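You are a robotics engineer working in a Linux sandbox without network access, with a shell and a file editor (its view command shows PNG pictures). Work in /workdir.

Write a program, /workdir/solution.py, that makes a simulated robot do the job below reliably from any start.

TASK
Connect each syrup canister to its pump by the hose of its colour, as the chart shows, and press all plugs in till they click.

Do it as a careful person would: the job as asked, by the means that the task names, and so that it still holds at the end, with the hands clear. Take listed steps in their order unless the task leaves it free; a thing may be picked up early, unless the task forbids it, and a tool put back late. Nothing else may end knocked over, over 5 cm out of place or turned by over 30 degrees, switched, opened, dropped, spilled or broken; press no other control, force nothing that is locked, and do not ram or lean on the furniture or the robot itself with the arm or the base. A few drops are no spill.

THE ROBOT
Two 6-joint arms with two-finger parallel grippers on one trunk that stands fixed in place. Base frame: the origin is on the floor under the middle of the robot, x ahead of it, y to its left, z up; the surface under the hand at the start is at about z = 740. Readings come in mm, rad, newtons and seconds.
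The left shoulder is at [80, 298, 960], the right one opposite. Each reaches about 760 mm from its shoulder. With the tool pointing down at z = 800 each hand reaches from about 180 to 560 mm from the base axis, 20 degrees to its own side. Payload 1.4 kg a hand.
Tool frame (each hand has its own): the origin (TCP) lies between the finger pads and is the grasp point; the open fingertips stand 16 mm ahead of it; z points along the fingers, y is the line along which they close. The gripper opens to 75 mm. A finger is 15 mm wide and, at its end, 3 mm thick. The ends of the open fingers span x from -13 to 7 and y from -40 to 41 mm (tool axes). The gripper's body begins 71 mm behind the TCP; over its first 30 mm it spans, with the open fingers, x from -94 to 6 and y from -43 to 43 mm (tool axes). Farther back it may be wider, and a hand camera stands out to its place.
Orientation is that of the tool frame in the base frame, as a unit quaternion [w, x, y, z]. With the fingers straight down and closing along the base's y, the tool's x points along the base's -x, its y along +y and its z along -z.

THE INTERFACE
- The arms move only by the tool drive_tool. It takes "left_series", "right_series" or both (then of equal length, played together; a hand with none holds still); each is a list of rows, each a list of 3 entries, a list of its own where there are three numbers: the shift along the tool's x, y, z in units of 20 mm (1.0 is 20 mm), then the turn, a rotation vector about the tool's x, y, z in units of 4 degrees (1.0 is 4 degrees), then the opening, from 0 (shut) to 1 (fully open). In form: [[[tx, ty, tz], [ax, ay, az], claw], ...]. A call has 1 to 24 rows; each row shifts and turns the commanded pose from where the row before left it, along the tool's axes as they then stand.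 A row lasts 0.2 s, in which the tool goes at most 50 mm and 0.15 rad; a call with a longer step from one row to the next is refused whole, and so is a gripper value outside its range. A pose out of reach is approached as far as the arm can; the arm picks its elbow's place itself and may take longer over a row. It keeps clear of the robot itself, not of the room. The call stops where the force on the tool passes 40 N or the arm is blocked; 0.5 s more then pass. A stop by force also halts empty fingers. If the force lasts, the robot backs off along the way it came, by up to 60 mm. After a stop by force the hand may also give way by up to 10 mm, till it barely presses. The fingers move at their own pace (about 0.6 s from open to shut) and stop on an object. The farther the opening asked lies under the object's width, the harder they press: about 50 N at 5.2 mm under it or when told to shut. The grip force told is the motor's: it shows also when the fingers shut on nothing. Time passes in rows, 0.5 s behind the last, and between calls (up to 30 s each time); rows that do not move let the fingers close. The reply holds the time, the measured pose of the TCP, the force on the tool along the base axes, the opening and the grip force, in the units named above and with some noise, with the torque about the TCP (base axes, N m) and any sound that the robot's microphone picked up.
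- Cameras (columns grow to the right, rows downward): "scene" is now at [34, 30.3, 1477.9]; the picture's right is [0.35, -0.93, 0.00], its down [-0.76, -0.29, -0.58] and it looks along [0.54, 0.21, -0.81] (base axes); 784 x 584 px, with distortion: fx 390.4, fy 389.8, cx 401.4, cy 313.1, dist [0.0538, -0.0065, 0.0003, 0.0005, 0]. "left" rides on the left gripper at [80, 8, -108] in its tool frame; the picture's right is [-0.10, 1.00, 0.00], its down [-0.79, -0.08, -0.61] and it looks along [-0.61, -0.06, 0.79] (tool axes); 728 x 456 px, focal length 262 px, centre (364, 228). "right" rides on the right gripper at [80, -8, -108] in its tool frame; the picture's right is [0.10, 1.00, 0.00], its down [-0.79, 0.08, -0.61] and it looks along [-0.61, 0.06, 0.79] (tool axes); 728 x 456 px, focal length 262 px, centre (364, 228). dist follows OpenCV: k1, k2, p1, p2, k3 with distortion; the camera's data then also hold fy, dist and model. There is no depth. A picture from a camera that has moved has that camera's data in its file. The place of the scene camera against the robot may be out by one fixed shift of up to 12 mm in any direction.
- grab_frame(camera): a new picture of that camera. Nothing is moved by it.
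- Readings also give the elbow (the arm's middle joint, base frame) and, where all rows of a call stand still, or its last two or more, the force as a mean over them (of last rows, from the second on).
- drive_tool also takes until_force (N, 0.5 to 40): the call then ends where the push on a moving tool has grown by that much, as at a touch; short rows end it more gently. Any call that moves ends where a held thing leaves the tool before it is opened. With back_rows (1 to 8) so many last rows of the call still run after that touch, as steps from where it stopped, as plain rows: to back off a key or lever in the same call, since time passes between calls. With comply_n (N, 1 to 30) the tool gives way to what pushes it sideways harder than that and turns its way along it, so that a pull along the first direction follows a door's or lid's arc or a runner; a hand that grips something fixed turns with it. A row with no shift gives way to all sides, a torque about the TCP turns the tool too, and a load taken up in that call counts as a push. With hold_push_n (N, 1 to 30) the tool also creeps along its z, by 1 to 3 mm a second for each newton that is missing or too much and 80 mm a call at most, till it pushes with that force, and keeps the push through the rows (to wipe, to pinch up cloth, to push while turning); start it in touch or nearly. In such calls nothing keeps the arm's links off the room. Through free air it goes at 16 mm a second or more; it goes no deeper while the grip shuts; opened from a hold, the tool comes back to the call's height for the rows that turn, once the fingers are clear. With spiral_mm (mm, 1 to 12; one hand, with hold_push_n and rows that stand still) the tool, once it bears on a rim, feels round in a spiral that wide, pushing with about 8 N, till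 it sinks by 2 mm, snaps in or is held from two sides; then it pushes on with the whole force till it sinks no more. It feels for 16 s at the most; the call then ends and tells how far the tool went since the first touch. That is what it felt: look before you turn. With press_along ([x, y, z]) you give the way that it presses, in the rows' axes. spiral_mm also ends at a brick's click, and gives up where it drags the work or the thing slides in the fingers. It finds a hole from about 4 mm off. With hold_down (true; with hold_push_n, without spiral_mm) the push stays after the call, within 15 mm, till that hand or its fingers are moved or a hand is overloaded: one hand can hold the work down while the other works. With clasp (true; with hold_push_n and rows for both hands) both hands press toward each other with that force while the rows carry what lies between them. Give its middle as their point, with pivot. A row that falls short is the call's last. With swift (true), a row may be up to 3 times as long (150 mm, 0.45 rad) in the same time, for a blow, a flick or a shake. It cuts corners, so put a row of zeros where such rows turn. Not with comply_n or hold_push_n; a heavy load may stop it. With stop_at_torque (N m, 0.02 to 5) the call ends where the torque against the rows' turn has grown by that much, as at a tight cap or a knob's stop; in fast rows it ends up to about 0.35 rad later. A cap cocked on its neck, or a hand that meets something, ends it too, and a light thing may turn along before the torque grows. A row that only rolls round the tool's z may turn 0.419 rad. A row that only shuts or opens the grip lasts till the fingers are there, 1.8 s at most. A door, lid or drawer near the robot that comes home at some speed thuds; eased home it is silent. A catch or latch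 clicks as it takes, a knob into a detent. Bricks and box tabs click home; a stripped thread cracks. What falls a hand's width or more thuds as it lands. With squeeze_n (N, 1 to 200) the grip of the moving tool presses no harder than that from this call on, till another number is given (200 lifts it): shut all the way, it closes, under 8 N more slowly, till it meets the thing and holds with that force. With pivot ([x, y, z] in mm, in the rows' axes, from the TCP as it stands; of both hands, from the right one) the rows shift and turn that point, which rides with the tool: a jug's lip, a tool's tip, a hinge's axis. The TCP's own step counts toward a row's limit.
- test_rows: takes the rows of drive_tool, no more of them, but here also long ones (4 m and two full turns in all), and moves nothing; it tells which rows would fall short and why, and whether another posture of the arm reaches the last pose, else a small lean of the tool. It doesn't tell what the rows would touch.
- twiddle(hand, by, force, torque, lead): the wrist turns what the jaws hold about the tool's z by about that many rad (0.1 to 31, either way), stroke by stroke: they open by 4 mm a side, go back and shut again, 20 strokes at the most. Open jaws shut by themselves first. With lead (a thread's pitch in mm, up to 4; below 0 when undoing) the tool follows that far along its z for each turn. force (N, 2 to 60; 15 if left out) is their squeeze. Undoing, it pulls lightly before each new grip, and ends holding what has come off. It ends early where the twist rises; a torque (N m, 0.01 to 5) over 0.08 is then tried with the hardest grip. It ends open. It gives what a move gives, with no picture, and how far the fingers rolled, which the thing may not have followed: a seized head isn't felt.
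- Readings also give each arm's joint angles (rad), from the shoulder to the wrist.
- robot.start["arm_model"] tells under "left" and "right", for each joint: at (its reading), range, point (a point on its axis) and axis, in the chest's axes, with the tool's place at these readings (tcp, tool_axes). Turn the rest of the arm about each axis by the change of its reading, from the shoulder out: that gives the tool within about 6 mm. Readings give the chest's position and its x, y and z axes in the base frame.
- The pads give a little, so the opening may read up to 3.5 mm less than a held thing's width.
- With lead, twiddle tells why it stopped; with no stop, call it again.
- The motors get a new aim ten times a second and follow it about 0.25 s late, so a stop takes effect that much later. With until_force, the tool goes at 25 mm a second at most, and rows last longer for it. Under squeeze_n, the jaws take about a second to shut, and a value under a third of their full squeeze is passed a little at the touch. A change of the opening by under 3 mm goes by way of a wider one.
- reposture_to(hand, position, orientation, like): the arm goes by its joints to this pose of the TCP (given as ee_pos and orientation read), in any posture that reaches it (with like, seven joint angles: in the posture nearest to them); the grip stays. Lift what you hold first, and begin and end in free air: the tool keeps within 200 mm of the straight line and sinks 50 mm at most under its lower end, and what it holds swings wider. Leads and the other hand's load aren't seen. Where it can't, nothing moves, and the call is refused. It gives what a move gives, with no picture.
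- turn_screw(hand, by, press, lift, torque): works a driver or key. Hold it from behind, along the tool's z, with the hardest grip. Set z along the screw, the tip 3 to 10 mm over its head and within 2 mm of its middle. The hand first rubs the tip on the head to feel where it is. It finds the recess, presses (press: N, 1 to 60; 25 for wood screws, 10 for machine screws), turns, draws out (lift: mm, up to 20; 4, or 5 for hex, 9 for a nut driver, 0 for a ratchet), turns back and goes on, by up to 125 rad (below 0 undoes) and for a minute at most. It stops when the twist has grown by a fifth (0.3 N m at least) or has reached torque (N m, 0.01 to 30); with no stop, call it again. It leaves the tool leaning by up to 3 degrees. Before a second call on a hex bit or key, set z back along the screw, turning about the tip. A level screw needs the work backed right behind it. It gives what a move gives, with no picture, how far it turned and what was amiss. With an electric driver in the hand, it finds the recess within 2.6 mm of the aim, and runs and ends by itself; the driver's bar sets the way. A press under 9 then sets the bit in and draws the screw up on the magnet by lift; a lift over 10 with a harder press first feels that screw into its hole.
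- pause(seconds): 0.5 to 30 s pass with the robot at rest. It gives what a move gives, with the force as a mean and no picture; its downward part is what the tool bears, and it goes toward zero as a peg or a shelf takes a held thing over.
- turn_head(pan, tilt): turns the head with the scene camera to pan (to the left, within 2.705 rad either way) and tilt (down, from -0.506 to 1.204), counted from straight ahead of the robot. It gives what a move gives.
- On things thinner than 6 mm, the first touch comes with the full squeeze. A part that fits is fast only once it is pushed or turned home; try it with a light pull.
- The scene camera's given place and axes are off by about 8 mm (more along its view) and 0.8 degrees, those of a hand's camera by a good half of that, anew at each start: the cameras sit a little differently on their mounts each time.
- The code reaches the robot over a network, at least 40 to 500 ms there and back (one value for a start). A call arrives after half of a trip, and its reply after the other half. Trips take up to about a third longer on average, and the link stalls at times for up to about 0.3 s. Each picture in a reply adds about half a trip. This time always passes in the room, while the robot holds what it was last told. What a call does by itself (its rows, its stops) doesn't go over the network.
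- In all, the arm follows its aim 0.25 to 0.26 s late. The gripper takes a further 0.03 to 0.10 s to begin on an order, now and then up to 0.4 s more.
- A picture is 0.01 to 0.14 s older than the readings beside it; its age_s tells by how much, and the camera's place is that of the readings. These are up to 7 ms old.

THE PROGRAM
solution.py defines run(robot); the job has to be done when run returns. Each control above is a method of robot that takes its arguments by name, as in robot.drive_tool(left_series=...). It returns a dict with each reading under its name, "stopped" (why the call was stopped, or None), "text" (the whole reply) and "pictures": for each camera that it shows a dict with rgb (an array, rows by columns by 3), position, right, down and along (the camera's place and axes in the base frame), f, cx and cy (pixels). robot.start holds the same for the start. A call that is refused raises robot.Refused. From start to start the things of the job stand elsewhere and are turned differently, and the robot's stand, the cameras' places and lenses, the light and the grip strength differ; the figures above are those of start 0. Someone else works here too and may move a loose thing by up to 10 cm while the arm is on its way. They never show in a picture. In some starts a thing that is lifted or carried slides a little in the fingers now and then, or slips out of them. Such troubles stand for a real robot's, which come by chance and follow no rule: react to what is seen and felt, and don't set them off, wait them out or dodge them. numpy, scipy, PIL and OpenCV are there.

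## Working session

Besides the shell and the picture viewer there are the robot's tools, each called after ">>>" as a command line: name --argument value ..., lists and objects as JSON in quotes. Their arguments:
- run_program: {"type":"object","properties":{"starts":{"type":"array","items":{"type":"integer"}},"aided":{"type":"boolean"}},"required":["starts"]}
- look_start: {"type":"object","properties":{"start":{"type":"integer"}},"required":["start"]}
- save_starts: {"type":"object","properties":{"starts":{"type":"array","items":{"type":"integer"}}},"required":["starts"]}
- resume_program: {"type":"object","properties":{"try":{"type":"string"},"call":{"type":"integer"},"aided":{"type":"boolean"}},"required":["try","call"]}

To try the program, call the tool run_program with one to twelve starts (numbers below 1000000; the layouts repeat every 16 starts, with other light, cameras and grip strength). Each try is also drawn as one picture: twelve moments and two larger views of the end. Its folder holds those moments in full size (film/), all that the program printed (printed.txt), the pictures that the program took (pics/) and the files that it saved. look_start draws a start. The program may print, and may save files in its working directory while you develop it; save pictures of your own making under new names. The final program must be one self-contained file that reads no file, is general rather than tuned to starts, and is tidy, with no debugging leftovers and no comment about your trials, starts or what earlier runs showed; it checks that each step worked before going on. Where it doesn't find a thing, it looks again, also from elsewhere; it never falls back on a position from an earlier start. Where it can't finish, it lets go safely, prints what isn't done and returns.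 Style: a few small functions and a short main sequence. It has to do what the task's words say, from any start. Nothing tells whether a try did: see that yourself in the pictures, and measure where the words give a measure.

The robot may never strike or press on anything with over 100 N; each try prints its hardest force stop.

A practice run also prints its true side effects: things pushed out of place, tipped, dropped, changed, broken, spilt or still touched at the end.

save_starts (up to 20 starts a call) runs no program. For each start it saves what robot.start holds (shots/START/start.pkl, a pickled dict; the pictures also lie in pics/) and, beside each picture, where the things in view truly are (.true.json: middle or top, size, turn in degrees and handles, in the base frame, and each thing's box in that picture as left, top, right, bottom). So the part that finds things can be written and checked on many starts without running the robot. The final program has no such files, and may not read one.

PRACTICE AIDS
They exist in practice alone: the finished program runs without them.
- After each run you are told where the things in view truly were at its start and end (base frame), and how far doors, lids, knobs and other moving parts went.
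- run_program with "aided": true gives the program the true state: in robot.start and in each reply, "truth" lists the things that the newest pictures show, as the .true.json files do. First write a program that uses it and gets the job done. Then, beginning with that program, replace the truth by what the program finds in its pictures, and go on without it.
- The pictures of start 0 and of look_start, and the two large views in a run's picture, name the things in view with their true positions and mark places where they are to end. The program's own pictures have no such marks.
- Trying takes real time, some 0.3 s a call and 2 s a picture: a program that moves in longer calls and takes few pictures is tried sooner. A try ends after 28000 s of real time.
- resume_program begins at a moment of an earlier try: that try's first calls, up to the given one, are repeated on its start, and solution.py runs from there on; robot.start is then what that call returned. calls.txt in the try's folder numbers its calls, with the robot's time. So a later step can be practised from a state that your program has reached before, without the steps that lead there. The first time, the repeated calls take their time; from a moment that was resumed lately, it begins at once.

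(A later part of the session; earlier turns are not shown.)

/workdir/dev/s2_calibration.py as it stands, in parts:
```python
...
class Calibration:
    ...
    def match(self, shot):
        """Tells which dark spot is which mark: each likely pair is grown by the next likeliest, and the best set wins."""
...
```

```bash
cd /workdir; cat dev/ev.py dev/t_notes.py dev/t_plan.py dev/t_job.py dev/p.py dev/t_held.py; python3 dev/ev.py 014 | cut -c1-200 | head -150
```

```text
import sys,re,glob
# compact event list of runs
for run in sys.argv[1:]:
  for d in sorted(glob.glob(f'/workdir/runs/{run}*')):
    print('=====',d.split('/')[-1]); cur=''; n=0; last=''; F=''
    for l in open(d+'/printed.txt'):
        l=l.rstrip()
        m=re.match(r'\s*(\d+) c(\d+) p(\d+) (\w+) ?(.*)',l)
        if m:
            t,c,p,tag,rest=m.groups()
            if tag=='CHOSEN':
                if cur: print(cur)
                w=rest.split(); cur=f'{t}s p{p} {w[0]} {w[1]} '; n=0
            elif tag=='revised': plan=re.sub(r'Plan\(|\)|goal.*\]|open \d+|cost |s [\d.]+ ','',rest)
            elif tag=='top': plug=re.sub(r'view Plug\(|\)|\.\d+(?=[ \]])|\.(?=[ \]])','',rest)
            elif tag=='shut': cur+=f'{plug} {plan} o{rest.split()[0]} '
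            elif tag=='hover': cur+=f'h{p} m{len(rest[1:rest.index("]")].split())} out{rest.split()[-1]} '
            elif tag=='probe': n+=1
            elif tag=='press': F=rest.split()[0]
            elif tag=='SEATED': print(re.sub(' +',' ',cur+f'probes {n} F{F} OK')); cur=''
            elif tag.isupper(): cur+=f' {tag} {rest[:60]} '
        elif 'truth' not in l and "['heard: snap']" not in l and 'stops so far' not in l.replace("None ['stops","X") .replace('X so far','stops so far') or ('!!' in l and 'None' not in l):
            if l!=last: print(re.sub(' +',' ',cur),'->',l.strip()[:170]); cur=''
            last=l
from t_ov import *
from s6_job import *
import os
def notes(run):
    N=pickle.load(open(f'../runs/{run}/notes.pkl','rb'))
    calls=[l.split() for l in open(f'../runs/{run}/calls.txt')]
    grabs=[int(c[0]) for c in calls if len(c)>3 and c[3]=='grab_frame']
    files=[f for f in sorted(glob.glob(f'../runs/{run}/pics/*.png'),key=lambda f:int(os.path.basename(f).split('_')[0])) if not os.path.basename(f).startswith('000')]
    m=dict(zip(grabs,files))
    for n in N: n['file']=m.get(n['pic'])
    return N
def shot_of(n):
    j=json.load(open(n['file'][:-4]+'.json')); j=j.get('camera',j) if isinstance(j.get('camera'),dict) else j
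    j['rgb']=cv2.imread(n['file'])[...,::-1]; s=Shot(n['camera'],j,n['play']); s.T=n['T']; return s
def doser_of(N):
    n=[n for n in N if 'cal' in n][0]; return pose(turn(n['cal'][3]*UP),n['cal'][:3]),n['outline']
def calib(run,N):
    st=int(run.split('start')[1]); c=Calibration(pickle.load(open(f'../shots/{st%16}/start.pkl','rb'))); c.x=[n for n in N if 'cal' in n][0]['cal'].copy(); return c
def runs(args): return sorted(os.path.basename(d) for a in args for d in glob.glob(f'../runs/{a}*'))
from t_vis import *
from s4_planning import *
JOB=[('green',4,8),('red',1,9),('orange',0,7),('blue',5,10),('yellow',2,6),('purple',3,11)]
def world(st):
    start=pickle.load(open(f'../shots/{st}/start.pkl','rb')); c=Calibration(start); sc=Shot('scene',start['pictures']['scene'])
    c.begin(find_doser(sc)); c.learn(sc); room=Room(c); room.outline=find_table(sc,c.doser); sort_colours(sc,c.doser,room.outline)
    for col in HUES:
        v,u=np.nonzero(sc.colours[col]>.5); room.hoses[col]=sc.on_plane(np.c_[u,v],c.table+3)
    return c,sc,room
def show(p,room):
    if p is None: return 'NONE'
    g=apply(invert(room.calibration.doser),p.goal.place[:3,3]); d=p.goal.place[:3,0 if p.seats else 2]
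    return '%s %s a%d cost %.1f (g %.1f, s %.1f) goal (%d,%d) dir %d'%('direct' if p.seats else 'STAGE',p.side,np.degrees(p.angle).round(),p.cost,p.grasp.cost,p.goal.cost,g[0],g[1],np.degrees(np.arctan2(d[1],d[0])).round())
if __name__=='__main__':
  for st in range(16):
    c,sc,room=world(st); TR=truth(st); print(st,c.x[:3])
    for col,pump,lid in JOB:
        t=time.time(); pl=Planner(room,col,pump)
        ps=sorted(find_plugs(sc,col,c.doser,[]),key=lambda p:p.centre[0])
        ps=[p for p in ps if p.pin[0]<0][:1] or [Plug(np.r_[t_[1][:2],c.table+6.5],t_[2],1) for t_ in TR if t_[0]==col and t_[2][0]<0]
        if not ps: print('  ',col,'unseen')
        else:
            b=pl.best(ps[0])
            if b is None or not b.seats or b.cost>3:
                print('  ',col,ps[0].centre[:2].round(),show(b,room),'%.1fs'%(time.time()-t),[(p.centre[:2].round(),show(pl.best(p),room)) for p in find_plugs(sc,col,c.doser,[]) if p.pin[0]>0 and b is None])
        room.seated[pump]=col; room.hoses.pop(col); pl=Planner(room,col,lid); t=time.time(); S=pl.find_stages()
        if 0: print(['%s %.1f %d'%(s[0],pl.seats[s,np.radians(55)].cost,np.degrees(np.arctan2(*pl.seats[s,np.radians(55)].place[1::-1,0]))) for s in SIDES if pl.seats[s,np.radians(55)].cost<99],len(S),S and ('%.1f'%S[0][0],(apply(invert(c.doser),S[0][1].centre)-MARKS[pump])[:2].round(),np.degrees(np.arctan2(*S[0][1].pin[1::-1])).round()),'%.1fs'%(time.time()-t))
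        room.seated[lid]=col
from t_plan import *
from s6_job import *
import s6_job
exec(open('dev_log.py').read())
class Mock:
    def __init__(s,start): s.start=start
for st in map(int,sys.argv[1:]):
    c,sc,room=world(st); start=pickle.load(open(f'../shots/{st}/start.pkl','rb'))
    arms={s:Arm(Mock(start),s,room) for s in SIDES}
    park={s:arms[s].solve(frame(-UP,[0,-o,0],[110,560*o,1010])) for s,o in zip(SIDES,(1,-1))}
    for s in SIDES:
        t=time.time(); v=calibration_views(arms[s]); print(st,s,len(v),sum(x[1] for x in v),'%.1fs'%(time.time()-t),end=' ')
        t=time.time(); print(sum(room.route(s,a[0],b[0],50) is None for a,b in zip(v[:10],v[1:])),room.route(s,arms[s].q,park[s],50) is None,'%.2fs'%((time.time()-t)/11))
    for col,pump,lid in JOB:
        pl=Planner(room,col,pump); ps=[p for p in loose_plugs(room,sc,col) if p.pin[0]<0]
        plan=ps and pl.best(ps[0])
        if plan:
            arm=arms[plan.side]; t=time.time(); sv=side_view(arm,plan); a=arm.solve(hover_tool(plan.grasp)); b=arm.solve(hover_tool(plan.goal))
            r=[room.route(plan.side,park[plan.side],sv,40),room.route(plan.side,sv,a,40),room.route(plan.side,b,park[plan.side],30)]
            on=Planner(room,col,lid); L=sorted(pl.landings(plan,on),key=lambda o:o[0]); path=pl.carry(plan,a,b,on)
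            print('  ',col,fmt(plan),[x and len(x) for x in r],path and (len(path),int(max(arm.linkage.tool(q)[2,3] for q in path))),[(round(float(x),1),*map(int,(y-plan.goal.place[:3,3])[:2])) for x,y,w in L[:2]],'%.1fs'%(time.time()-t),end=' ')
            room.seated[pump]=col; room.hoses[col]=room.hoses[col][:0]
            if plan.seats and L:
                pl=Planner(room,col,lid); out=unit((L[0][1]-plan.goal.place[:3,3])*[1,1,0]); plan=pl.best(Plug(L[0][1],unit(out-UP),1))
                if plan:
                    arm=arms[plan.side]; path=pl.carry(plan,arm.solve(hover_tool(plan.grasp)),arm.solve(hover_tool(plan.goal)),None); print('B',plan.side,plan.seats,round(plan.cost,1),path and len(path),end='')
                else: print('B none',end='')
            print()
        room.seated[pump]=room.seated[lid]=col
# montage of the program's pictures by the log's p-number: p.py COLS run:pic:pic run:pic ...
import sys,glob,os,cv2,numpy as np
cols=int(sys.argv[1]); ims=[]
for arg in sys.argv[2:]:
    run,*pics=arg.split(':'); d=f'/workdir/runs/{run}'
    calls=[l.split() for l in open(d+'/calls.txt')]; grabs=[int(c[0]) for c in calls if len(c)>3 and c[3]=='grab_frame']
    files=[f for f in sorted(glob.glob(d+'/pics/*.png'),key=lambda f:int(os.path.basename(f).split('_')[0])) if not os.path.basename(f).startswith('000')]
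    m=dict(zip(grabs,files))
    for n in pics:
        f=m[int(n)] if n!='e' else [f for f in files if 'scene' in f][-1]; im=cv2.imread(f)
        if 'scene' in f: im=cv2.resize(im[205:433,215:579],(728,456),interpolation=cv2.INTER_CUBIC)
        cv2.putText(im,run[4:]+' '+n,(5,20),0,.7,(255,0,255),2); ims.append(im)
ims+= [ims[0]*0]*(-len(ims)%cols)
m=np.vstack([np.hstack(ims[i:i+cols]) for i in range(0,len(ims),cols)])
if cols>2: m=cv2.resize(m,None,fx=2.4/cols,fy=2.4/cols,interpolation=cv2.INTER_AREA)
cv2.imwrite('/tmp/m.png',m)
from t_notes import *
ims=[]
for arg in sys.argv[1:]:
  run,*pics=arg.split(':'); N=notes(run)
  for n in N:
    if 'held' in n and (not pics or str(n['pic']) in pics):
        s=shot_of(n); P=n['tool']@n['held']
        p=Plug(P[:3,3],P[:3,2],1); sc=s.f/((p.centre-s.T[:3,3])@s.T[:3,2]); c=s.project(p.centre); size=260; k=size/(2*30*sc)
        g=(np.mgrid[:size,:size][::-1].transpose(1,2,0)-size/2)/k+c
        im=cv2.remap(np.ascontiguousarray(s.rgb[...,::-1]),g.astype(np.float32),None,cv2.INTER_CUBIC)
        im=(255*(im/255.)**.7).astype(np.uint8)
        m=(beyond_outline(s,p.centre,p.pin,g.reshape(-1,2)).reshape(size,size)<0).astype(np.uint8)
        cv2.drawContours(im,cv2.findContours(m,cv2.RETR_LIST,cv2.CHAIN_APPROX_NONE)[0],-1,(255,0,255),1)
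        cv2.circle(im,tuple(((s.project(p.centre+PIN_TIP*p.pin)-c)*k+size/2).astype(int)),2,(0,0,255),-1)
        cv2.putText(im,run[4:]+' '+n['tag']+str(n['pic']),(3,14),0,.5,(255,0,255),1); ims.append(im)
cv2.imwrite('/tmp/m.png',grid(ims,min(5,len(ims))))
===== 014_start10
81s p38 green 4 [258 27 742] yaw -176 dip 2 q 0.89 direct left a55 0.2 g 0.2 roll 0 dir 1 o12.0 h50 m4 out3.5 probes 1 F11 OK
124s p61 green 8 [426 -77 750] yaw -107 dip 41 q 0.88 direct left a55 0.3 g 0.3 roll 19 dir 1 o12.2 h76 m5 out0.5 probes 1 F9 OK
166s p85 red 1 [293 627 742] yaw -163 dip 0 q 0.88 direct left a60 2.2 g 1.7 roll -13 dir 1 o12.4 h102 m4 out1.25 probes 1 F9 OK
211s p111 red 9 [390 610 753] yaw 114 dip 55 q 0.87 direct left a60 1.9 g 0.3 roll -14 dir -29 o12.2 h125 m2 out5.0  -> the pin does not find the socket
338s p178 purple 3 [291 -47 742] yaw -172 dip -1 q 0.88 direct left a55 1.0 g 0.9 roll 13 dir 1 o12.4 h194 m3 out0.75 probes 2 F9 OK
391s p206 purple 11 [409 -20 753] yaw -95 dip 55 q 0.87 direct left a65 2.6 g 0.6 roll 26 dir 1 o11.7 h222 m1 out1.25 probes 3 F13 OK
452s p239 orange 0  -> something lies in the way of the fingers
486s p258 blue 5 [263 538 742] yaw -178 dip 1 q 0.87 direct left a55 0.3 g 0.3 roll 0 dir 1 o11.8 h271 m1 out3.0 probes 1 F11 OK
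531s p281 blue 10 [332 371 753] yaw 129 dip 59 q 0.89 direct left a55 1.1 g 0.0 roll 0 dir 16 o12.2 h295 m3 out0.5 probes 1 F16 OK
573s p307 yellow 2 [368 448 741] yaw -156 dip 1 q 0.84 direct left a60 5.8 g 5.3 roll 25 dir 1 o8.9  -> the left hand does not hold a plug: its opening is 8.9 mm
601s p324 orange 0  -> something lies in the way of the fingers
639s p345 yellow 2 [371 446 741] yaw -150 dip 1 q 0.82 STAGE left a105 7.8 g 2.4  roll 25  dir 91 o12.3 
680s p367 yellow 2 [285 336 742] yaw 89 dip -1 q 0.87 direct left a55 0.4 g 0.4 roll 0 dir 1 o12.1 h380 m1 out1.25 probes 1 F9 OK
719s p389 orange 0 [ 402 -183 741] yaw -161 dip 1 q 0.84 direct left a60 5.6 g 5.1 roll 13 dir 1 o11.5 h407 m1 out9.75 probes 6 F9 OK
803s p432 yellow 6  -> the left hand cannot take the yellow plug as it lies
823s p440 orange 7 [364 159 754] yaw -112 dip 62 q 0.90 direct left a60 0.8 g 0.3 roll 6 dir 1 o11.9 h453 m3 out0.0 probes 1 F13 OK
868s p464 yellow 6 [361 166 751] yaw -130 dip 44 q 0.89 direct left a60 1.6 g 0.7 roll 34 dir -44 o11.9 h478 m1 out2.0 probes 1 F16 OK
 -> no loose plug is seen within reach
===== 014_start12
84s p41 blue 5 [232 387 743] yaw -171 dip 3 q 0.87 direct left a55 0.9 g 0.9 roll 13 dir -2 o12.0 h55 m3 out1.25 probes 6 F11 OK
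157s p80 blue 10 [278 300 754] yaw 126 dip 55 q 0.86 direct left a55 0.0 g 0.0 roll -0 dir -2 o12.5 h91 m4 out-0.5 probes 1 F11 OK
191s p101 yellow 2 [316 535 743] yaw 170 dip 2 q 0.88 direct left a60 0.6 g 0.0 roll 0 dir 13 o12.1 h117 m5 out-0.5 probes 1 F9 OK
233s p126 yellow 6 [323 493 755] yaw 125 dip 62 q 0.86 direct left a60 0.5 g 0.0 roll 0 dir -2 o12.4 h140 m4 out-0.5 probes 1 F13 OK
272s p152 green 4  -> the right arm fell 50 mm short
292s p160 purple 3 [237 -42 742] yaw -171 dip 1 q 0.86 direct left a55 0.3 g 0.3 roll 0 dir -2 o11.8 h175 m3 out0.25 probes 1 F9 OK
338s p184 purple 11 [379 -86 753 ] yaw -120 dip 47 q 0.85 direct left a60 1.2 g 0.3 roll 9 dir 43 o12.0 h201 m3 out-0.5 probes 1 F19 OK
381s p214 red 1 [343 632 743] yaw 178 dip 2 q 0.88 direct left a55 1.7 g 1.7 roll -13 dir -17 o12.1 h231 m6 out0.25 probes 1 F9 OK
423s p240 red 9 [425 558 753] yaw 104 dip 47 q 0.87 direct left a60 1.3 g 0.3 roll -17 dir -17 o12.5 h251 m2 out1.5 probes 1 F9 OK
468s p271 green 4 [313  82 743] yaw 156 dip -1 q 0.90 STAGE right a-90 5.4 g 0.0  roll 0  dir 156 o11.9 
510s p290 green 4 [291 -22 743 ] yaw 151 dip 1 q 0.86 direct right a55 0.3 g 0.3 roll 0 dir -2 o12.3 h306 m2 out1.25 probes 3 F16 OK
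566s p325 green 8 [ 370 -145 750] yaw -109 dip 36 q 0.87 direct left a55 1.7 g 0.6 roll 20 dir 13 o11.6 h340 m2 out0.5 probes 3 F13 OK
619s p357 orange 0 [352  21 742] yaw 156 dip -0 q 0.84 STAGE right a75 6.6 g 1.2  roll -13  dir -137 o12.3 
654s p375 orange 0 [242 -81 742] yaw -145 dip 0 q 0.84 direct left a55 0.4 g 0.4 roll 0 dir -2 o11.9 h389 m2 out0.25 probes 1 F9 OK
695s p398 orange 7 [282 126 755] yaw -134 dip 56 q 0.84 direct left a60 1.8 g 0.2 roll -7 dir -32 o12.6 h410 m1 out-0.5 probes 1 F9 OK
===== 014_start3
77s p38 green 4 [227 119 744] yaw 158 dip 1 q 0.87 direct right a55 0.7 g 0.7 roll 0 dir 0 o11.9 h49 m5 out1.5 probes 1 F11 OK
118s p60 green 8 [325 -54 753] yaw -131 dip 42 q 0.87 direct left a55 0.0 g 0.0 roll 0 dir 0 o12.3 h74 m5 out1.75 probes 1 F11 OK
161s p84 red 1 [289 689 745] yaw 169 dip 0 q 0.87 direct left a55 1.1 g 1.0 roll 0 dir -15 o11.6 h99 m5 out2.5 probes 1 F9 OK
202s p108 red 9  -> the left arm fell 45 mm short
214s p114 red 9  -> the left hand cannot take the red plug as it lies
232s p120 yellow 2 [281 572 745] yaw -176 dip -0 q 0.86 direct left a55 1.8 g 1.0 roll 0 dir -15 o11.6 h136 m5 out2.5 probes 1 F9 OK
276s p145 yellow 6 [314 546 756] yaw 114 dip 51 q 0.87 direct left a60 0.8 g 0.3 roll -15 dir 0 o12.1 h159 m3 out0.75 probes 1 F11 OK
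313s p169 blue 5 [238 411 745] yaw -166 dip 2 q 0.88 direct left a55 3.0 g 3.0 roll -0 dir 0 o11.5 h184 m2 out7.75 probes 1 F11 OK
356s p194 blue 10 [310 390 756] yaw 106 dip 53 q 0.92 direct left a55 0.6 g 0.4 roll -15 dir 30 o11.9 h207 m2 out0.0 probes 1 F13 OK
402s p218 orange 0 [ 241 -100 745 ] yaw 173 dip -0 q 0.88 direct left a55 1.9 g 1.9 roll 13 dir 0 o8.5  -> the left hand does not hold a plug: its opening is 8.5 mm
435s p237 purple 3 [292 -75 745] yaw 172 dip 1 q 0.87 direct right a55 0.6 g 0.4 roll 0 dir 15 o11.7 h253 m3 out0.25 probes 1 F11 OK
 -> !! drive_tool stopped in row 12 (right hand): the arm was blocked; the commanded pose is now the measured one ['heard: pop', 'stops so far: 1', 'stopped in row 12 (right 
 -> the right arm was stopped: stopped in row 12 (right hand): the arm was blocked; the commanded pose is now the measured one
 -> a green plug has come out of its socket
492s p268 purple 11 [362 -5 757] yaw -106 dip 57 q 0.81 direct left a65 3.0 g 0.6 roll 13 dir 45 o12.1 h282 m1 out0.5 probes 6 F13 OK
563s p309 red 9 [326 183 770] yaw -114 dip 46 q 0.88 direct left a60 1.4 g 0.4 roll 17 dir -15 o12.5 h322 m1 out-0.25 probes 2 F11 OK
611s p336 orange 0 [ 468 -102 743] yaw 16 dip -0 q 0.89 direct left a55 1.2 g 1.2 roll 0 dir 0 o11.7 h352 m1 out0.75 probes 2 F9 OK
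 -> no loose plug is seen within reach
===== 014_start5
73s p38 blue 5 [190 323 746] yaw -174 dip -0 q 0.88 direct left a55 0.7 g 0.5 roll 0 dir 29 o12.0 h49 m7 out1.25 probes 5 F11 OK
132s p71 orange 0 [ 243 -314 747 ] yaw -179 dip 3 q 0.85 direct right a55 0.3 g 0.1 roll 0 dir 29 o12.0 h86 m2 out-1.0 probes 1 F13 OK
181s p98 orange 7 [253 -15 758 ] yaw -119 dip 54 q 0.85 direct left a44 3.2 g 1.7 roll 8 dir -1 o12.4 h110 m6 out1.75 probes 1 F11 OK
220s p120 purple 3 [ 237 -147 746] yaw 162 dip 2 q 0.92 direct right a55 0.4 g 0.2 roll 0 dir 29 o11.8 h133 m6 out3.0  -> the pin does not find the socket
343s p186 green 4 [ 288 -214 746] yaw -167 dip -1 q 0.88 direct right a65 2.5 g 0.3 roll 0 dir 29 o12.1 h201 m4 out-0.5  -> the green plug does not click
410s p229 blue 10  -> no blue plug lies where one was expected
437s p239 yellow 2 [450 383 745] yaw -2 dip -1 q 0.85 STAGE left a-75 5.8 g 0.0  roll -0  dir -91 o11.9 
476s p256 yellow 2 [236 217 746] yaw -88 dip 0 q 0.90 direct left a55 0.5 g 0.4 roll -0 dir 29 o12.0 h267 m5 out2.5 probes 1 F9 OK
511s p276 green 4 [ 330 -273 755] yaw -104 dip 42 q 0.84 direct right a60 0.6 g 0.0 roll -0 dir -31 o12.3 h288 m1 out0.5 probes 2 F11 OK
566s p302 red 1 [238 470 746] yaw 173 dip -1 q 0.91 direct left a55 0.6 g 0.5 roll 0 dir 29 o11.9 h315 m2 out0.0 probes 1 F9 OK
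606s p324 red 9 [236 397 755] yaw 124 dip 45 q 0.85 direct left a55 0.0 g 0.0 roll 0 dir -1 o12.8 h338 m4 out-1.0 probes 1 F11 OK
645s p348 purple 3 [ 278 -187 747] yaw -109 dip 8 q 0.86 direct right a55 5.4 g 5.2 roll 25 dir -31 o0.0  -> the right hand does not hold a plug: its opening is 0.0 mm
677s p367 purple 3 [ 280 -195 746] yaw -104 dip 2 q 0.90 direct right a55 4.8 g 4.6 roll 13 dir -31 o12.4 h382 m2 out5.75  -> the pin does not find the socket
794s p435 purple 3 [ 342 -225 746] yaw -101 dip 8 q 0.89 direct right a65 5.4 g 2.5 roll 13 dir 44 o12.4 h451 m3 out3.25 probes 1 F13 OK
 -> no loose plug is seen within reach
847s p463 blue 10 [267 169 751] yaw 116 dip 27 q 0.93 direct left a60 2.8 g 2.3 roll -22 dir -1 o11.7 h478 m2 out-0.5 probes 1 F16 OK
===== 014_start7
81s p42 green 4 [406 12 741] yaw 165 dip -1 q 0.85 direct right a60 2.2 g 1.7 roll -13 dir 1 o12.1 h58 m5 out1.75 probes 9 F11 OK
184s p98 green 8 [ 364 -115 751] yaw -114 dip 45 q 0.87 direct left a55 0.3 g 0.3 roll 17 dir 1 o12.9 h113 m5 out0.5 probes 1 F11 OK
225s p123 blue 5 [282 442 741] yaw 175 dip -1 q 0.87 direct left a55 0.9 g 0.9 roll 0 dir 1 o11.7 h135 m2 out5.25 probes 1 F9 OK
266s p144 blue 10 [323 305 754] yaw 128 dip 63 q 0.85 direct left a55 0.2 g 0.0 roll -0 dir 31 o12.9 h157 m4 out0.25 probes 9 F13 OK
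360s p203 yellow 2 [296 543 741] yaw 180 dip -1 q 0.88 direct left a60 0.9 g 0.4 roll 0 dir 1 o12.0 h217 m4 out3.0 probes 1 F9 OK
405s p226 yellow 6 [493 518 751] yaw 94 dip 50 q 0.82 direct left a55 0.3 g 0.3 roll -16 dir 1 o12.0 h242 m3 out1.0 probes 4 F16 OK
474s p263 red 1 [389 645 740] yaw 171 dip 0 q 0.88 direct left a60 2.8 g 2.3 roll -13 dir 1 o11.9 h279 m3 out5.25 probes 1 F9 OK
519s p288 red 9 [396 561 747] yaw 116 dip 34 q 0.87 direct left a60 1.7 g 0.0 roll -0 dir -14 o11.9 h300 m1 out1.5 probes 1 F22 OK
561s p314 purple 3 [319 35 741] yaw 165 dip -1 q 0.88 direct right a60 1.2 g 0.7 roll -13 dir 1 o12.1 h333 m2 out1.0 probes 1 F11 OK
614s p345 purple 11 [388 -68 753] yaw -103 dip 56 q 0.85 direct left a55 1.0 g 0.6 roll 14 dir 46 o12.7 h359 m1 out-1.25 probes 5 F13 OK
680s p382 orange 0  -> something lies in the way of the fingers
712s p401 orange 0 [ 385 -209  740] yaw -163 dip 1 q 0.85 STAGE right a90 5.4 g 0.0  roll 0  dir -134 o11.9 
746s p420 orange 0 [296 -78 744] yaw -141 dip 0 q 0.86 direct left a55 0.1 g 0.1 roll 0 dir 1 o11.9 h433 m1 out2.25 probes 1 F9 OK
793s p442 orange 7 [590 464 747] yaw 39 dip 36 q 0.75 direct left a60 2.9 g 1.3 roll -53 dir -29 o12.5 h456 m1 out6.5  -> the pin does not find the socket
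 -> no loose plug is seen within reach
===== 014_start8
78s p38 red 1 [305 449 743] yaw 175 dip 2 q 0.86 direct left a55 0.2 g 0.2 roll 0 dir 0 o11.9 h52 m5 out0.25 probes 1 F9 OK
120s p61 red 9 [299 323 753] yaw 151 dip 48 q 0.88 direct left a55 0.0 g 0.0 roll -0 dir 0 o11.9 h74 m4 out-1.25 probes 1 F11 OK
158s p84 blue 5 [226 203 743] yaw -170 dip 1 q 0.88 direct left a55 0.6 g 0.6 roll 0 dir 0 o12.0 h96 m2 out1.25 probes 9 F11 OK
246s p131 blue 10 [329 136 752 ] yaw 134 dip 41 q 0.64 direct right a60 2.0 g 1.5 roll -35 dir 0 o11.7 h143 m4 out0.25 probes 16 F13 OK
394s p214 orange 0 [ 251 -411 742] yaw -165 dip -0 q 0.87 direct right a55 0.4 g 0.4 roll 0 dir 0 o12.0 h228 m2 out1.5 probes 1 F11 OK
440s p240 orange 7 [309 -76 754] yaw -123 dip 56 q 0.85 direct left a55 0.7 g 0.5 roll 7 dir -30 o11.9 h257 m4 out-1.5 probes 3 F16 OK
505s p275 yellow 2 [281 341 743] yaw 175 dip 3 q 0.87 direct left a55 0.1 g 0.1 roll 0 dir 0 o11.9 h288 m3 out0.0 probes 1 F11 OK
548s p298 yellow 6 [489 296 753] yaw 85 dip 50 q 0.88 direct left a55 0.6 g 0.2 roll -8 dir -45 o12.2 h312 m2 out0.75 probes 1 F9 OK
586s p321 green 4 [ 399 -176 742] yaw 166 dip 0 q 0.88 direct right a60 4.5 g 4.0 roll -13 dir 0 o12.6 h338 m2 out4.75 probes 1 F9 OK
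630s p347 green 8 [ 363 -329 752] yaw -106 dip 44 q 0.84 direct right a60 1.6 g 0.0 roll 0 dir 30 o12.5 h362 m1 out5.75 probes 1 F13 OK
672s p373 purple 3 [288 -90 743 ] yaw 155 dip -1 q 0.87 STAGE right a-90 5.8 g 0.3  roll 0  dir -90 o12.2 
710s p391 purple 3 [ 250 -278 743] yaw -75 dip 3 q 0.88 direct right a55 0.5 g 0.4 roll 0 dir 0 o11.7 h404 m1 out0.25 probes 1 F11 OK
754s p414 purple 11 [ 499 -241 752] yaw -104 dip 45 q 0.92 direct right a55 0.9 g 0.4 roll 9 dir 45 o0.1  -> the right hand does not hold a plug: its opening is 0.1 mm
 -> no loose plug is seen within reach
```

```bash
cd /workdir; cat > dev/t_out.py <<'E'
import sys,re,glob,numpy as np
np.set_printoptions(precision=1,suppress=True)
for run in sys.argv[1:]:
  for d in sorted(glob.glob(f'/workdir/runs/{run}*')):
    rows=[]
    for l in open(d+'/printed.txt'):
        m=re.match(r'\s*(\d+) c(\d+) p(\d+) (\w+) ?(.*)',l)
        if not m: continue
        tag,rest=m.groups()[3:]
        vec=lambda s:np.array(re.search(r'\[([^\]]*)\]',s).group(1).split(),float)
        if tag=='top': yaw,dip=[np.radians(float(x)) for x in re.search(r'yaw (\S+) dip (\S+)',rest).groups()]
        if tag=='revised' and 'Plan' in rest: roll=re.search(r'roll (\S+)',rest).group(1); side=rest.split()[1]; op=re.search(r'open (\S+)',rest).group(1)
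        if tag in('down','shut'):
            v=vec(rest); pin=np.array([np.cos(yaw)*np.cos(dip),np.sin(yaw)*np.cos(dip),-np.sin(dip)]); lat=np.array([-np.sin(yaw),np.cos(yaw),0]); up=np.cross(pin,lat)
            e=np.array([v@pin,v@lat,v@up])
            if tag=='down': dn=e
            else: sh=e; o=rest.split()[0]
        if tag=='hover': rows.append((float(rest.split()[-1]),side,roll,op,round(np.degrees(dip)),dn,sh,o))
    print(d[-8:])
    for r in sorted(rows,key=lambda r:r[0]): print('  ',*r)
E
python3 dev/t_out.py 014
```

```text
_start10
   0.0 left 6 22 62 [0.5 0.7 0.6] [ 0.3  0.2 -0.1] 11.9
   0.5 left 19 22 41 [-0.8  0.9  0.9] [-0.7  1.2  0.9] 12.2
   0.5 left 0 22 59 [-2.  -2.6 -0.6] [-1.5 -3.1 -0.6] 12.2
   0.75 left 13 22 -1 [-0.1  0.5  3.2] [-0.7  0.9  2.8] 12.4
   1.25 left -13 26 0 [-1.  -0.3  2.2] [-0.5 -0.8  1.5] 12.4
   1.25 left 26 22 55 [ 1.7 -0.8  0.4] [0.7 3.1 3.2] 11.7
   1.25 left 0 22 -1 [ 1.8 -0.8  2.3] [ 1.3 -3.2  2.6] 12.1
   2.0 left 34 22 44 [-0.2  0.4 -0.4] [-2.6  3.7  2.2] 11.9
   3.0 left 0 22 1 [ 1.  -0.5 -0.1] [ 1.2 -1.5  0.7] 11.8
   3.5 left 0 22 2 [ 0.5 -0.3  0.8] [1.2 0.3 1.5] 12.0
   5.0 left -14 22 55 [ 0.4 -0.3  0.8] [-0.2 -1.6  1.3] 12.2
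   9.75 left 13 34 1 [0.7 0.2 3.4] [-0.1  1.4  3.6] 11.5
_start12
   -0.5 left -0 22 55 [ 0.5 -0.7 -0.9] [ 1.4 -0.4 -1.5] 12.5
   -0.5 left 0 22 2 [-0.5  0.8 -1.5] [-0.2 -0.  -1.1] 12.1
   -0.5 left 0 22 62 [-0.7 -2.   0.9] [-0.6 -1.9  0.7] 12.4
   -0.5 left 9 22 47 [-0.3  0.4  0.9] [ 0.5 -0.4 -1.3] 12.0
   -0.5 left -7 22 56 [ 1.7  0.9 -0.6] [ 2.   0.8 -0.6] 12.6
   0.25 left 0 22 1 [ 1.  -1.9 -0.9] [ 0.5 -1.4 -0.8] 11.8
   0.25 left -13 26 2 [-1.8 -0.5  1.8] [-1.5 -1.3  1.2] 12.1
   0.25 left 0 22 0 [ 0.5 -0.9 -0.3] [ 0.8 -0.2  0.3] 11.9
   0.5 left 20 26 36 [-0.4  1.2  0.6] [0.6 4.1 3.1] 11.6
   1.25 left 13 26 3 [ 0.6 -0.1  2.3] [0.9 0.4 1.1] 12.0
   1.25 right 0 22 1 [-0.8 -1.2  0.5] [-0.4 -0.9  0.8] 12.3
   1.5 left -17 22 47 [ 0.6  0.7 -1.3] [ 0.7 -0.6 -1.4] 12.5
4_start3
   -0.25 left 17 22 46 [ 1.7 -0.4 -0.8] [ 1.5 -1.4 -1.5] 12.5
   0.0 left -15 22 53 [ 1.6  1.  -1.3] [ 1.6  0.7 -1.5] 11.9
   0.25 right 0 22 1 [ 0.6 -0.4 -1.1] [ 0.7 -0.6 -0.7] 11.7
   0.5 left 13 26 57 [-0.6  2.1  0.5] [-0.1  2.2  1.8] 12.1
   0.75 left -15 22 51 [ 0.5 -1.2 -0.4] [ 0.4 -1.5  0.3] 12.1
   0.75 left 0 22 0 [-0.9  0.3 -0.6] [-0.3 -0.4 -0.5] 11.7
   1.5 right 0 26 1 [ 0.7 -0.6 -0.6] [ 0.6 -0.6 -0.6] 11.9
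   1.75 left 0 22 42 [-0.1  1.7  0.8] [-0.4  1.6  0.3] 12.3
   2.5 left 0 26 0 [-1.1 -0.5  0.5] [-0.9 -1.6  1.3] 11.6
   2.5 left 0 26 0 [-1.1  0.3  1. ] [-1.4  0.   1.3] 11.6
   7.75 left -0 34 2 [-0.5 -0.1  0.9] [-0.5  0.2  1.2] 11.5
4_start5
   -1.0 right 0 22 3 [-0.2 -0.9 -1.1] [-0.2 -0.7 -1.1] 12.0
   -1.0 left 0 22 45 [-0.5 -1.7 -0.2] [-0.2 -1.7 -0.4] 12.8
   -0.5 right 0 22 -1 [-0.1 -0.8  1.2] [ 0.1 -0.7  0.5] 12.1
   -0.5 left -22 30 27 [-2.1 -0.6 -0.1] [-1.1 -0.6 -0.7] 11.7
   0.0 left 0 22 -1 [-0.7 -0.6  0.3] [-1.5 -0.7  0.3] 11.9
   0.5 right -0 22 42 [ 1.7 -0.2 -0.9] [ 1.9  0.4 -1.5] 12.3
   1.25 left 0 22 0 [ 0.7 -0.2  0.9] [ 0.9 -0.4  0.9] 12.0
   1.75 left 8 22 54 [0.8 1.8 1.1] [1.1 2.1 1. ] 12.4
   2.5 left -0 22 0 [-0.1  0.4 -0.5] [0.5 0.4 0.2] 12.0
   3.0 right 0 22 2 [-0.1 -0.3  0.4] [ 0.4 -0.3 -0.3] 11.8
   3.25 right 13 30 8 [-1.1  0.5 -0.7] [-0.4  0.1 -1.3] 12.4
   5.75 right 13 34 2 [-0.6  0.8  1.5] [1.4 1.8 0.2] 12.4
4_start7
   -1.25 left 14 26 56 [ 1.7  0.4 -1.4] [ 1.5  0.8 -0.7] 12.7
   0.25 left -0 22 63 [-0.5 -1.5 -1.2] [-0.5 -2.1 -1.1] 12.9
   0.5 left 17 22 45 [ 1.9  1.1 -0.3] [2.  2.1 0.7] 12.9
   1.0 left -16 22 50 [ 0.2 -1.6  1.6] [ 0.8 -1.7  1.1] 12.0
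   1.0 right -13 22 -1 [-1.9 -1.6  3.2] [-1.6 -1.8  3.9] 12.1
   1.5 left -0 22 34 [ 1.1 -1.8 -0.5] [ 0.6 -1.9 -1.5] 11.9
   1.75 right -13 26 -1 [-1.9 -1.1  1.8] [-1.2 -1.3  0.8] 12.1
   2.25 left 0 22 0 [-0.4 -0.6  0.6] [-0.4 -0.1  0.8] 11.9
   3.0 left 0 22 -1 [1.6 0.2 1. ] [1.7 1.  1.1] 12.0
   5.25 left 0 26 -1 [-0.7  0.3  1.3] [-0.1 -0.8  1.6] 11.7
   5.25 left -13 30 0 [-0.4 -1.3  2.3] [-0.2 -2.3  2.3] 11.9
   6.5 left -53 22 36 [ 1.1 -0.  -2. ] [ 1.4 -0.2  0.3] 12.5
4_start8
   -1.5 left 7 26 56 [0.4 0.6 0.1] [0.5 3.3 1.6] 11.9
   -1.25 left -0 22 48 [-0.6 -1.2 -1.7] [-0.4 -0.8 -1.9] 11.9
   0.0 left 0 22 3 [ 1.5  0.2 -1.5] [ 1.6  0.6 -1.2] 11.9
   0.25 left 0 22 2 [-0.5 -0.1  0.8] [ 0.2 -0.7  0.4] 11.9
   0.25 right -35 26 41 [ 1.1  0.4 -0.4] [-0.7 -2.3  2.3] 11.7
   0.25 right 0 26 3 [ 0.4 -0.7 -1.2] [ 0.4 -1.  -0.9] 11.7
   0.75 left -8 22 50 [-0.3  0.1  0.5] [-0.3 -0.4 -0.5] 12.2
   1.25 left 0 26 1 [ 0.8  0.3 -0.3] [ 1.3 -0.1 -0.2] 12.0
   1.5 right 0 22 0 [1.6 0.3 1.9] [2.1 1.8 2. ] 12.0
   4.75 right -13 34 0 [-0.7 -0.4  1.9] [-0.6 -0.5  0.4] 12.6
   5.75 right 0 22 44 [ 0.1  3.4 -1. ] [ 0.2  3.5 -1.4] 12.5
```

```bash
cd /workdir; cat > dev/t_dep.py <<'E'
import sys,re,glob,numpy as np
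for run in sys.argv[1:]:
  for d in sorted(glob.glob(f'/workdir/runs/{run}*')):
    cur=''
    for l in open(d+'/printed.txt'):
        m=re.match(r'\s*(\d+) c(\d+) p(\d+) (\w+) ?(.*)',l)
        if not m: continue
        tag,rest=m.groups()[3:]
        if tag=='hover': 
            if cur: print(cur)
            cur=d[-7:]+' p'+m.group(3)+' out'+rest.split()[-1]
        if tag=='probe': cur+=' |'
        if tag=='press':
            v=np.array(re.search(r'\[([^\]]*)\]',rest).group(1).split(),float); cur+=' %s%.1f%s'%('' if rest.split()[0]=='5' else rest.split()[0]+':',v[2],'*' if 'True' in rest else '')
    print(cur)
E
python3 dev/t_dep.py 014
```

```text
start10 p50 out3.5 | 4.4 9:9.2 9:9.9 11:13.2*
start10 p76 out0.5 | 7.8 9:12.7*
start10 p102 out1.25 | 7.4 9:13.4*
start10 p125 out5.0 | -0.0 | -0.3 | -0.5 | 0.1 | -0.7 | -0.2 | -0.4 | -0.8 | -0.2 | -0.2 | -0.5 | -0.2 | 0.4 | -0.1 | -0.3 | -0.2
start10 p194 out0.75 | 1.1 | 7.2 9:13.2*
start10 p222 out1.25 | 1.5 | 1.2 | 7.5 9:9.8 11:10.3 13:14.7*
start10 p271 out3.0 | 6.7 9:11.8 11:13.5*
start10 p295 out0.5 | 6.9 9:9.3 11:9.5 13:9.9 16:13.8*
start10 p380 out1.25 | 8.7 9:13.8*
start10 p407 out9.75 | 1.3 | 1.5 | 1.5 | 1.4 | 1.3 | 2.6 9:9.6 9:13.8*
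start10 p453 out0.0 | 6.4 9:9.3 11:9.9 13:13.5*
start10 p478 out2.0 | 6.8 9:8.8 11:9.9 13:10.5 16:13.9*
start12 p55 out1.25 | -0.2 | -0.2 | -0.2 | -0.3 | -0.3 | 5.5 9:8.1 11:11.1*
start12 p91 out-0.5 | 6.4 9:7.5 11:10.2*
start12 p117 out-0.5 | 6.5 9:12.0*
start12 p140 out-0.5 | 5.1 9:6.3 9:7.1 11:7.9 13:10.8*
start12 p175 out0.25 | 5.9 9:12.0*
start12 p201 out-0.5 | 7.3 9:8.2 11:8.7 13:8.6 16:9.1 19:12.1*
start12 p231 out0.25 | 7.1 9:12.0*
start12 p251 out1.5 | 4.5 9:5.9 9:7.1 11:7.4 13:7.5 16:8.3 19:11.7 22:12.6 9:10.2*
start12 p306 out1.25 | -0.1 | 0.5 | 6.0 9:8.1 11:8.4 13:8.9 16:12.7*
start12 p340 out0.5 | -0.1 | -0.4 | 5.7 9:7.2 11:7.5 13:11.1*
start12 p389 out0.25 | 6.7 9:12.2*
start12 p410 out-0.5 | 7.0 9:12.2*
_start3 p49 out1.5 | 6.8 9:8.9 11:12.8*
_start3 p74 out1.75 | 8.3 9:10.2 11:13.9*
_start3 p99 out2.5 | 7.3 9:13.5*
_start3 p136 out2.5 | 7.0 9:13.3*
_start3 p159 out0.75 | 7.2 9:9.8 11:13.7*
_start3 p184 out7.75 | 7.2 9:11.7 11:14.0*
_start3 p207 out0.0 | 8.1 9:9.9 11:10.4 13:14.3*
_start3 p253 out0.25 | 7.3 9:8.9 11:12.9*
_start3 p282 out0.5 | 1.7 | 1.9 | 1.7 | 2.2 9:1.8 | 1.6 | 8.0 9:9.8 11:10.0 13:14.1*
_start3 p322 out-0.25 | 0.5 | 3.8 9:7.7 9:8.7 11:12.6*
_start3 p352 out0.75 | 1.0 | 7.5 9:13.4*
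_start5 p49 out1.25 | 0.7 | 0.7 | 0.5 | 0.8 | 7.1 9:8.8 11:13.0*
_start5 p86 out-1.0 | 6.4 9:7.5 11:8.5 13:11.1*
_start5 p110 out1.75 | 7.1 9:11.2 11:13.0*
_start5 p133 out3.0 | 0.5 | 0.3 | 0.2 | 0.3 | 0.5 | 0.8 | 0.6 | 0.5 | 0.4 | 0.8 | 0.7 | 0.5 | 0.9 | 0.5 | 0.8 | 0.5
_start5 p201 out-0.5 | 0.8 | 6.9 9:10.3 11:10.8 13:10.7 16:11.8 19:11.9 22:12.3 9:11.0 11:11.2 13:11.4 16:12.0 19:12.3 22:12.2
_start5 p267 out2.5 | 7.1 9:13.0*
_start5 p288 out0.5 | -0.6 | 5.5 9:5.6 9:6.3 11:10.2*
_start5 p315 out0.0 | 7.2 9:13.1*
_start5 p338 out-1.0 | 6.8 9:8.6 11:12.7*
_start5 p382 out5.75 | -1.3 | -1.6 | -1.1 | -1.4 | -1.2 | -0.9 | -1.2 | -1.2 | -1.4 | -0.8 | -0.6 | -1.2 | -1.2 | -1.0 | -1.1 | -1.1
_start5 p451 out3.25 | 6.7 9:10.2 11:10.9 13:13.5*
_start5 p478 out-0.5 | 4.0 9:5.4 9:5.6 11:5.8 13:6.1 16:6.6 19:6.9 22:7.5 9:7.4 11:7.7 13:8.7 16:12.1*
_start7 p58 out1.75 | 4.0 9:4.0 | -1.8 | 4.7 9:4.2 | -2.7 | 4.8 9:4.4 | -2.3 | -2.2 | 4.2 9:3.7 | 4.5 9:4.6 9:4.7 11:8.3*
_start7 p113 out0.5 | 6.2 9:8.4 11:12.2*
_start7 p135 out5.25 | 7.0 9:12.4*
_start7 p157 out0.25 | 0.4 | 0.2 | -0.4 | -0.3 | 0.3 | -0.2 | -0.6 | -0.3 | 4.0 9:5.8 9:5.9 11:6.0 13:6.4 16:7.3 19:7.5 22:7.9 9:9.5 11:9.8 13:13.6*
_start7 p217 out3.0 | 7.2 9:13.3*
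_start7 p242 out1.0 | 0.8 | 1.4 | 0.9 | 6.5 9:8.2 11:8.5 13:8.9 16:12.4*
_start7 p279 out5.25 | 7.1 9:12.2*
_start7 p300 out1.5 | 6.5 9:6.5 11:6.8 13:7.2 16:7.4 19:8.2 22:10.1
_start7 p333 out1.0 | 5.0 9:4.6 9:4.8 11:8.5*
_start7 p359 out-1.25 | -0.2 | 0.2 | -0.1 | 0.1 | 6.4 9:8.2 11:8.8 13:12.7*
_start7 p433 out2.25 | 6.8 9:12.1*
_start7 p456 out6.5 | 1.6 | 1.5 | 1.6 | 1.4 | 1.5 | 1.6 | 1.4 | 1.6 | 1.4 | 2.1 | 1.8 | 1.4 | 1.4 | 1.4 | 1.4 | 1.3
_start8 p52 out0.25 | 6.6 9:12.3*
_start8 p74 out-1.25 | 6.2 9:9.9 11:11.6*
_start8 p96 out1.25 | 1.0 | 0.9 | 0.8 | 0.9 | 1.2 | 0.8 | 0.7 | 0.4 | 7.3 9:8.8 11:13.2*
_start8 p143 out0.25 | 1.6 | 2.3 9:1.4 | 2.2 | 2.6 9:2.0 | 2.0 | 2.0 | 2.1 | 1.9 | 3.0 9:2.5 | 2.0 | 2.2 9:1.4 | 1.9 | 1.9 | 2.0 | 1.9 | 3.2 9:5.1 9:5.5 11:5.4 13:7.1 16:7.3 19:6.9 22:8.2 9:8.7 11:9.0 13:12.4*
_start8 p228 out1.5 | 5.4 9:6.6 9:7.5 11:11.5*
_start8 p257 out-1.5 | 0.1 | 0.3 | 6.2 9:7.0 11:7.8 13:8.3 16:11.6*
_start8 p288 out0.0 | 6.6 9:8.6 11:12.1*
_start8 p312 out0.75 | 6.4 9:11.0*
_start8 p338 out4.75 | 6.4 9:11.8*
_start8 p362 out5.75 | 9.8 9:12.3 11:13.2 13:16.8*
_start8 p404 out0.25 | 6.2 9:8.1 11:11.5*
```

```bash
cd /workdir; python3 dev/p.py 3 014_start5:e 014_start8:e 014_start7:e 014_start10:e 014_start3:e 014_start12:e; for s in 5 8 7 10 3; do echo == $s; tail -8 runs/014_start$s/printed.txt | cut -c1-200; done
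```

```text
== 5
  910 c503 p503 candidate green Plug([ 505.8 -224.3  746.2] yaw -103 dip 1 q 0.88) None 0.0
no loose plug is seen within reach
          truth scene [([355.0, -70.0, 808.0], -38.0, 0), ([445.0, -14.0, 873.0], 108.0, 2)]
  910 c504 p504 survey {5: 'blue', 0: 'orange', 7: 'orange', 2: 'yellow', 4: 'green', 1: 'red', 9: 'red', 3: 'purple', 10: 'blue'}
  910 c504 p504 candidate yellow Plug([355.7 280.6 746.1] yaw 133 dip 0 q 0.70) None 0.0
  910 c504 p504 candidate yellow Plug([425.6 253.8 746.1] yaw -10 dip -0 q 0.46) None 5.0
  910 c504 p504 candidate green Plug([ 505.8 -224.3  746.2] yaw -103 dip 1 q 0.86) None 0.0
no loose plug is seen within reach
== 8
  778 c432 p432 survey {1: 'red', 9: 'red', 5: 'blue', 10: 'blue', 0: 'orange', 7: 'orange', 2: 'yellow', 6: 'yellow', 4: 'green', 8: 'green', 3: 'purple'}
no loose plug is seen within reach
  778 c433 p433 survey {1: 'red', 9: 'red', 5: 'blue', 10: 'blue', 0: 'orange', 7: 'orange', 2: 'yellow', 6: 'yellow', 4: 'green', 8: 'green', 3: 'purple'}
no loose plug is seen within reach
  778 c434 p434 survey {1: 'red', 9: 'red', 5: 'blue', 10: 'blue', 0: 'orange', 7: 'orange', 2: 'yellow', 6: 'yellow', 4: 'green', 8: 'green', 3: 'purple'}
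no loose plug is seen within reach
  778 c435 p435 survey {1: 'red', 9: 'red', 5: 'blue', 10: 'blue', 0: 'orange', 7: 'orange', 2: 'yellow', 6: 'yellow', 4: 'green', 8: 'green', 3: 'purple'}
no loose plug is seen within reach
== 7
  917 c512 p512 survey {4: 'green', 8: 'green', 5: 'blue', 10: 'blue', 2: 'yellow', 6: 'yellow', 1: 'red', 9: 'red', 3: 'purple', 11: 'purple', 0: 'orange'}
no loose plug is seen within reach
          truth scene [([455.0, 360.0, 808.0], -68.0, 1), ([617.0, 386.0, 759.0], -6.0, 25)]
  917 c513 p513 survey {4: 'green', 8: 'green', 5: 'blue', 10: 'blue', 2: 'yellow', 6: 'yellow', 1: 'red', 9: 'red', 3: 'purple', 11: 'purple', 0: 'orange'}
no loose plug is seen within reach
          truth scene [([455.0, 360.0, 808.0], -68.0, 1), ([617.0, 386.0, 759.0], -6.0, 25)]
  917 c514 p514 survey {4: 'green', 8: 'green', 5: 'blue', 10: 'blue', 2: 'yellow', 6: 'yellow', 1: 'red', 9: 'red', 3: 'purple', 11: 'purple', 0: 'orange'}
no loose plug is seen within reach
== 10
  910 c490 p490 survey {4: 'green', 8: 'green', 1: 'red', 3: 'purple', 11: 'purple', 5: 'blue', 10: 'blue', 2: 'yellow', 0: 'orange', 7: 'orange', 6: 'yellow'}
no loose plug is seen within reach
          truth scene [([455.0, 298.0, 808.0], -70.0, 1), ([545.0, 410.0, 873.0], 67.0, 2)]
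  910 c491 p491 survey {4: 'green', 8: 'green', 1: 'red', 3: 'purple', 11: 'purple', 5: 'blue', 10: 'blue', 2: 'yellow', 0: 'orange', 7: 'orange', 6: 'yellow'}
no loose plug is seen within reach
          truth scene [([455.0, 298.0, 808.0], -70.0, 1), ([545.0, 410.0, 873.0], 67.0, 2)]
  910 c492 p492 survey {4: 'green', 8: 'green', 1: 'red', 3: 'purple', 11: 'purple', 5: 'blue', 10: 'blue', 2: 'yellow', 0: 'orange', 7: 'orange', 6: 'yellow'}
no loose plug is seen within reach
== 3
          truth scene [([344.0, 274.0, 780.0], -23.0, 49), ([405.0, 410.0, 808.0], 112.0, 1)]
  665 c368 p368 survey {8: 'green', 1: 'red', 2: 'yellow', 6: 'yellow', 5: 'blue', 10: 'blue', 3: 'purple', 11: 'purple', 9: 'red', 0: 'orange'}
  665 c368 p368 candidate orange Plug([338.9 280.8 776.2] yaw -125 dip 2 q 0.77) None 0.0
no loose plug is seen within reach
          truth scene [([344.0, 274.0, 780.0], -23.0, 49), ([405.0, 410.0, 808.0], 112.0, 1)]
  665 c369 p369 survey {8: 'green', 1: 'red', 2: 'yellow', 6: 'yellow', 5: 'blue', 10: 'blue', 3: 'purple', 11: 'purple', 9: 'red', 0: 'orange'}
  665 c369 p369 candidate orange Plug([338.8 280.8 776.2] yaw -125 dip 2 q 0.76) None 0.0
no loose plug is seen within reach
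```

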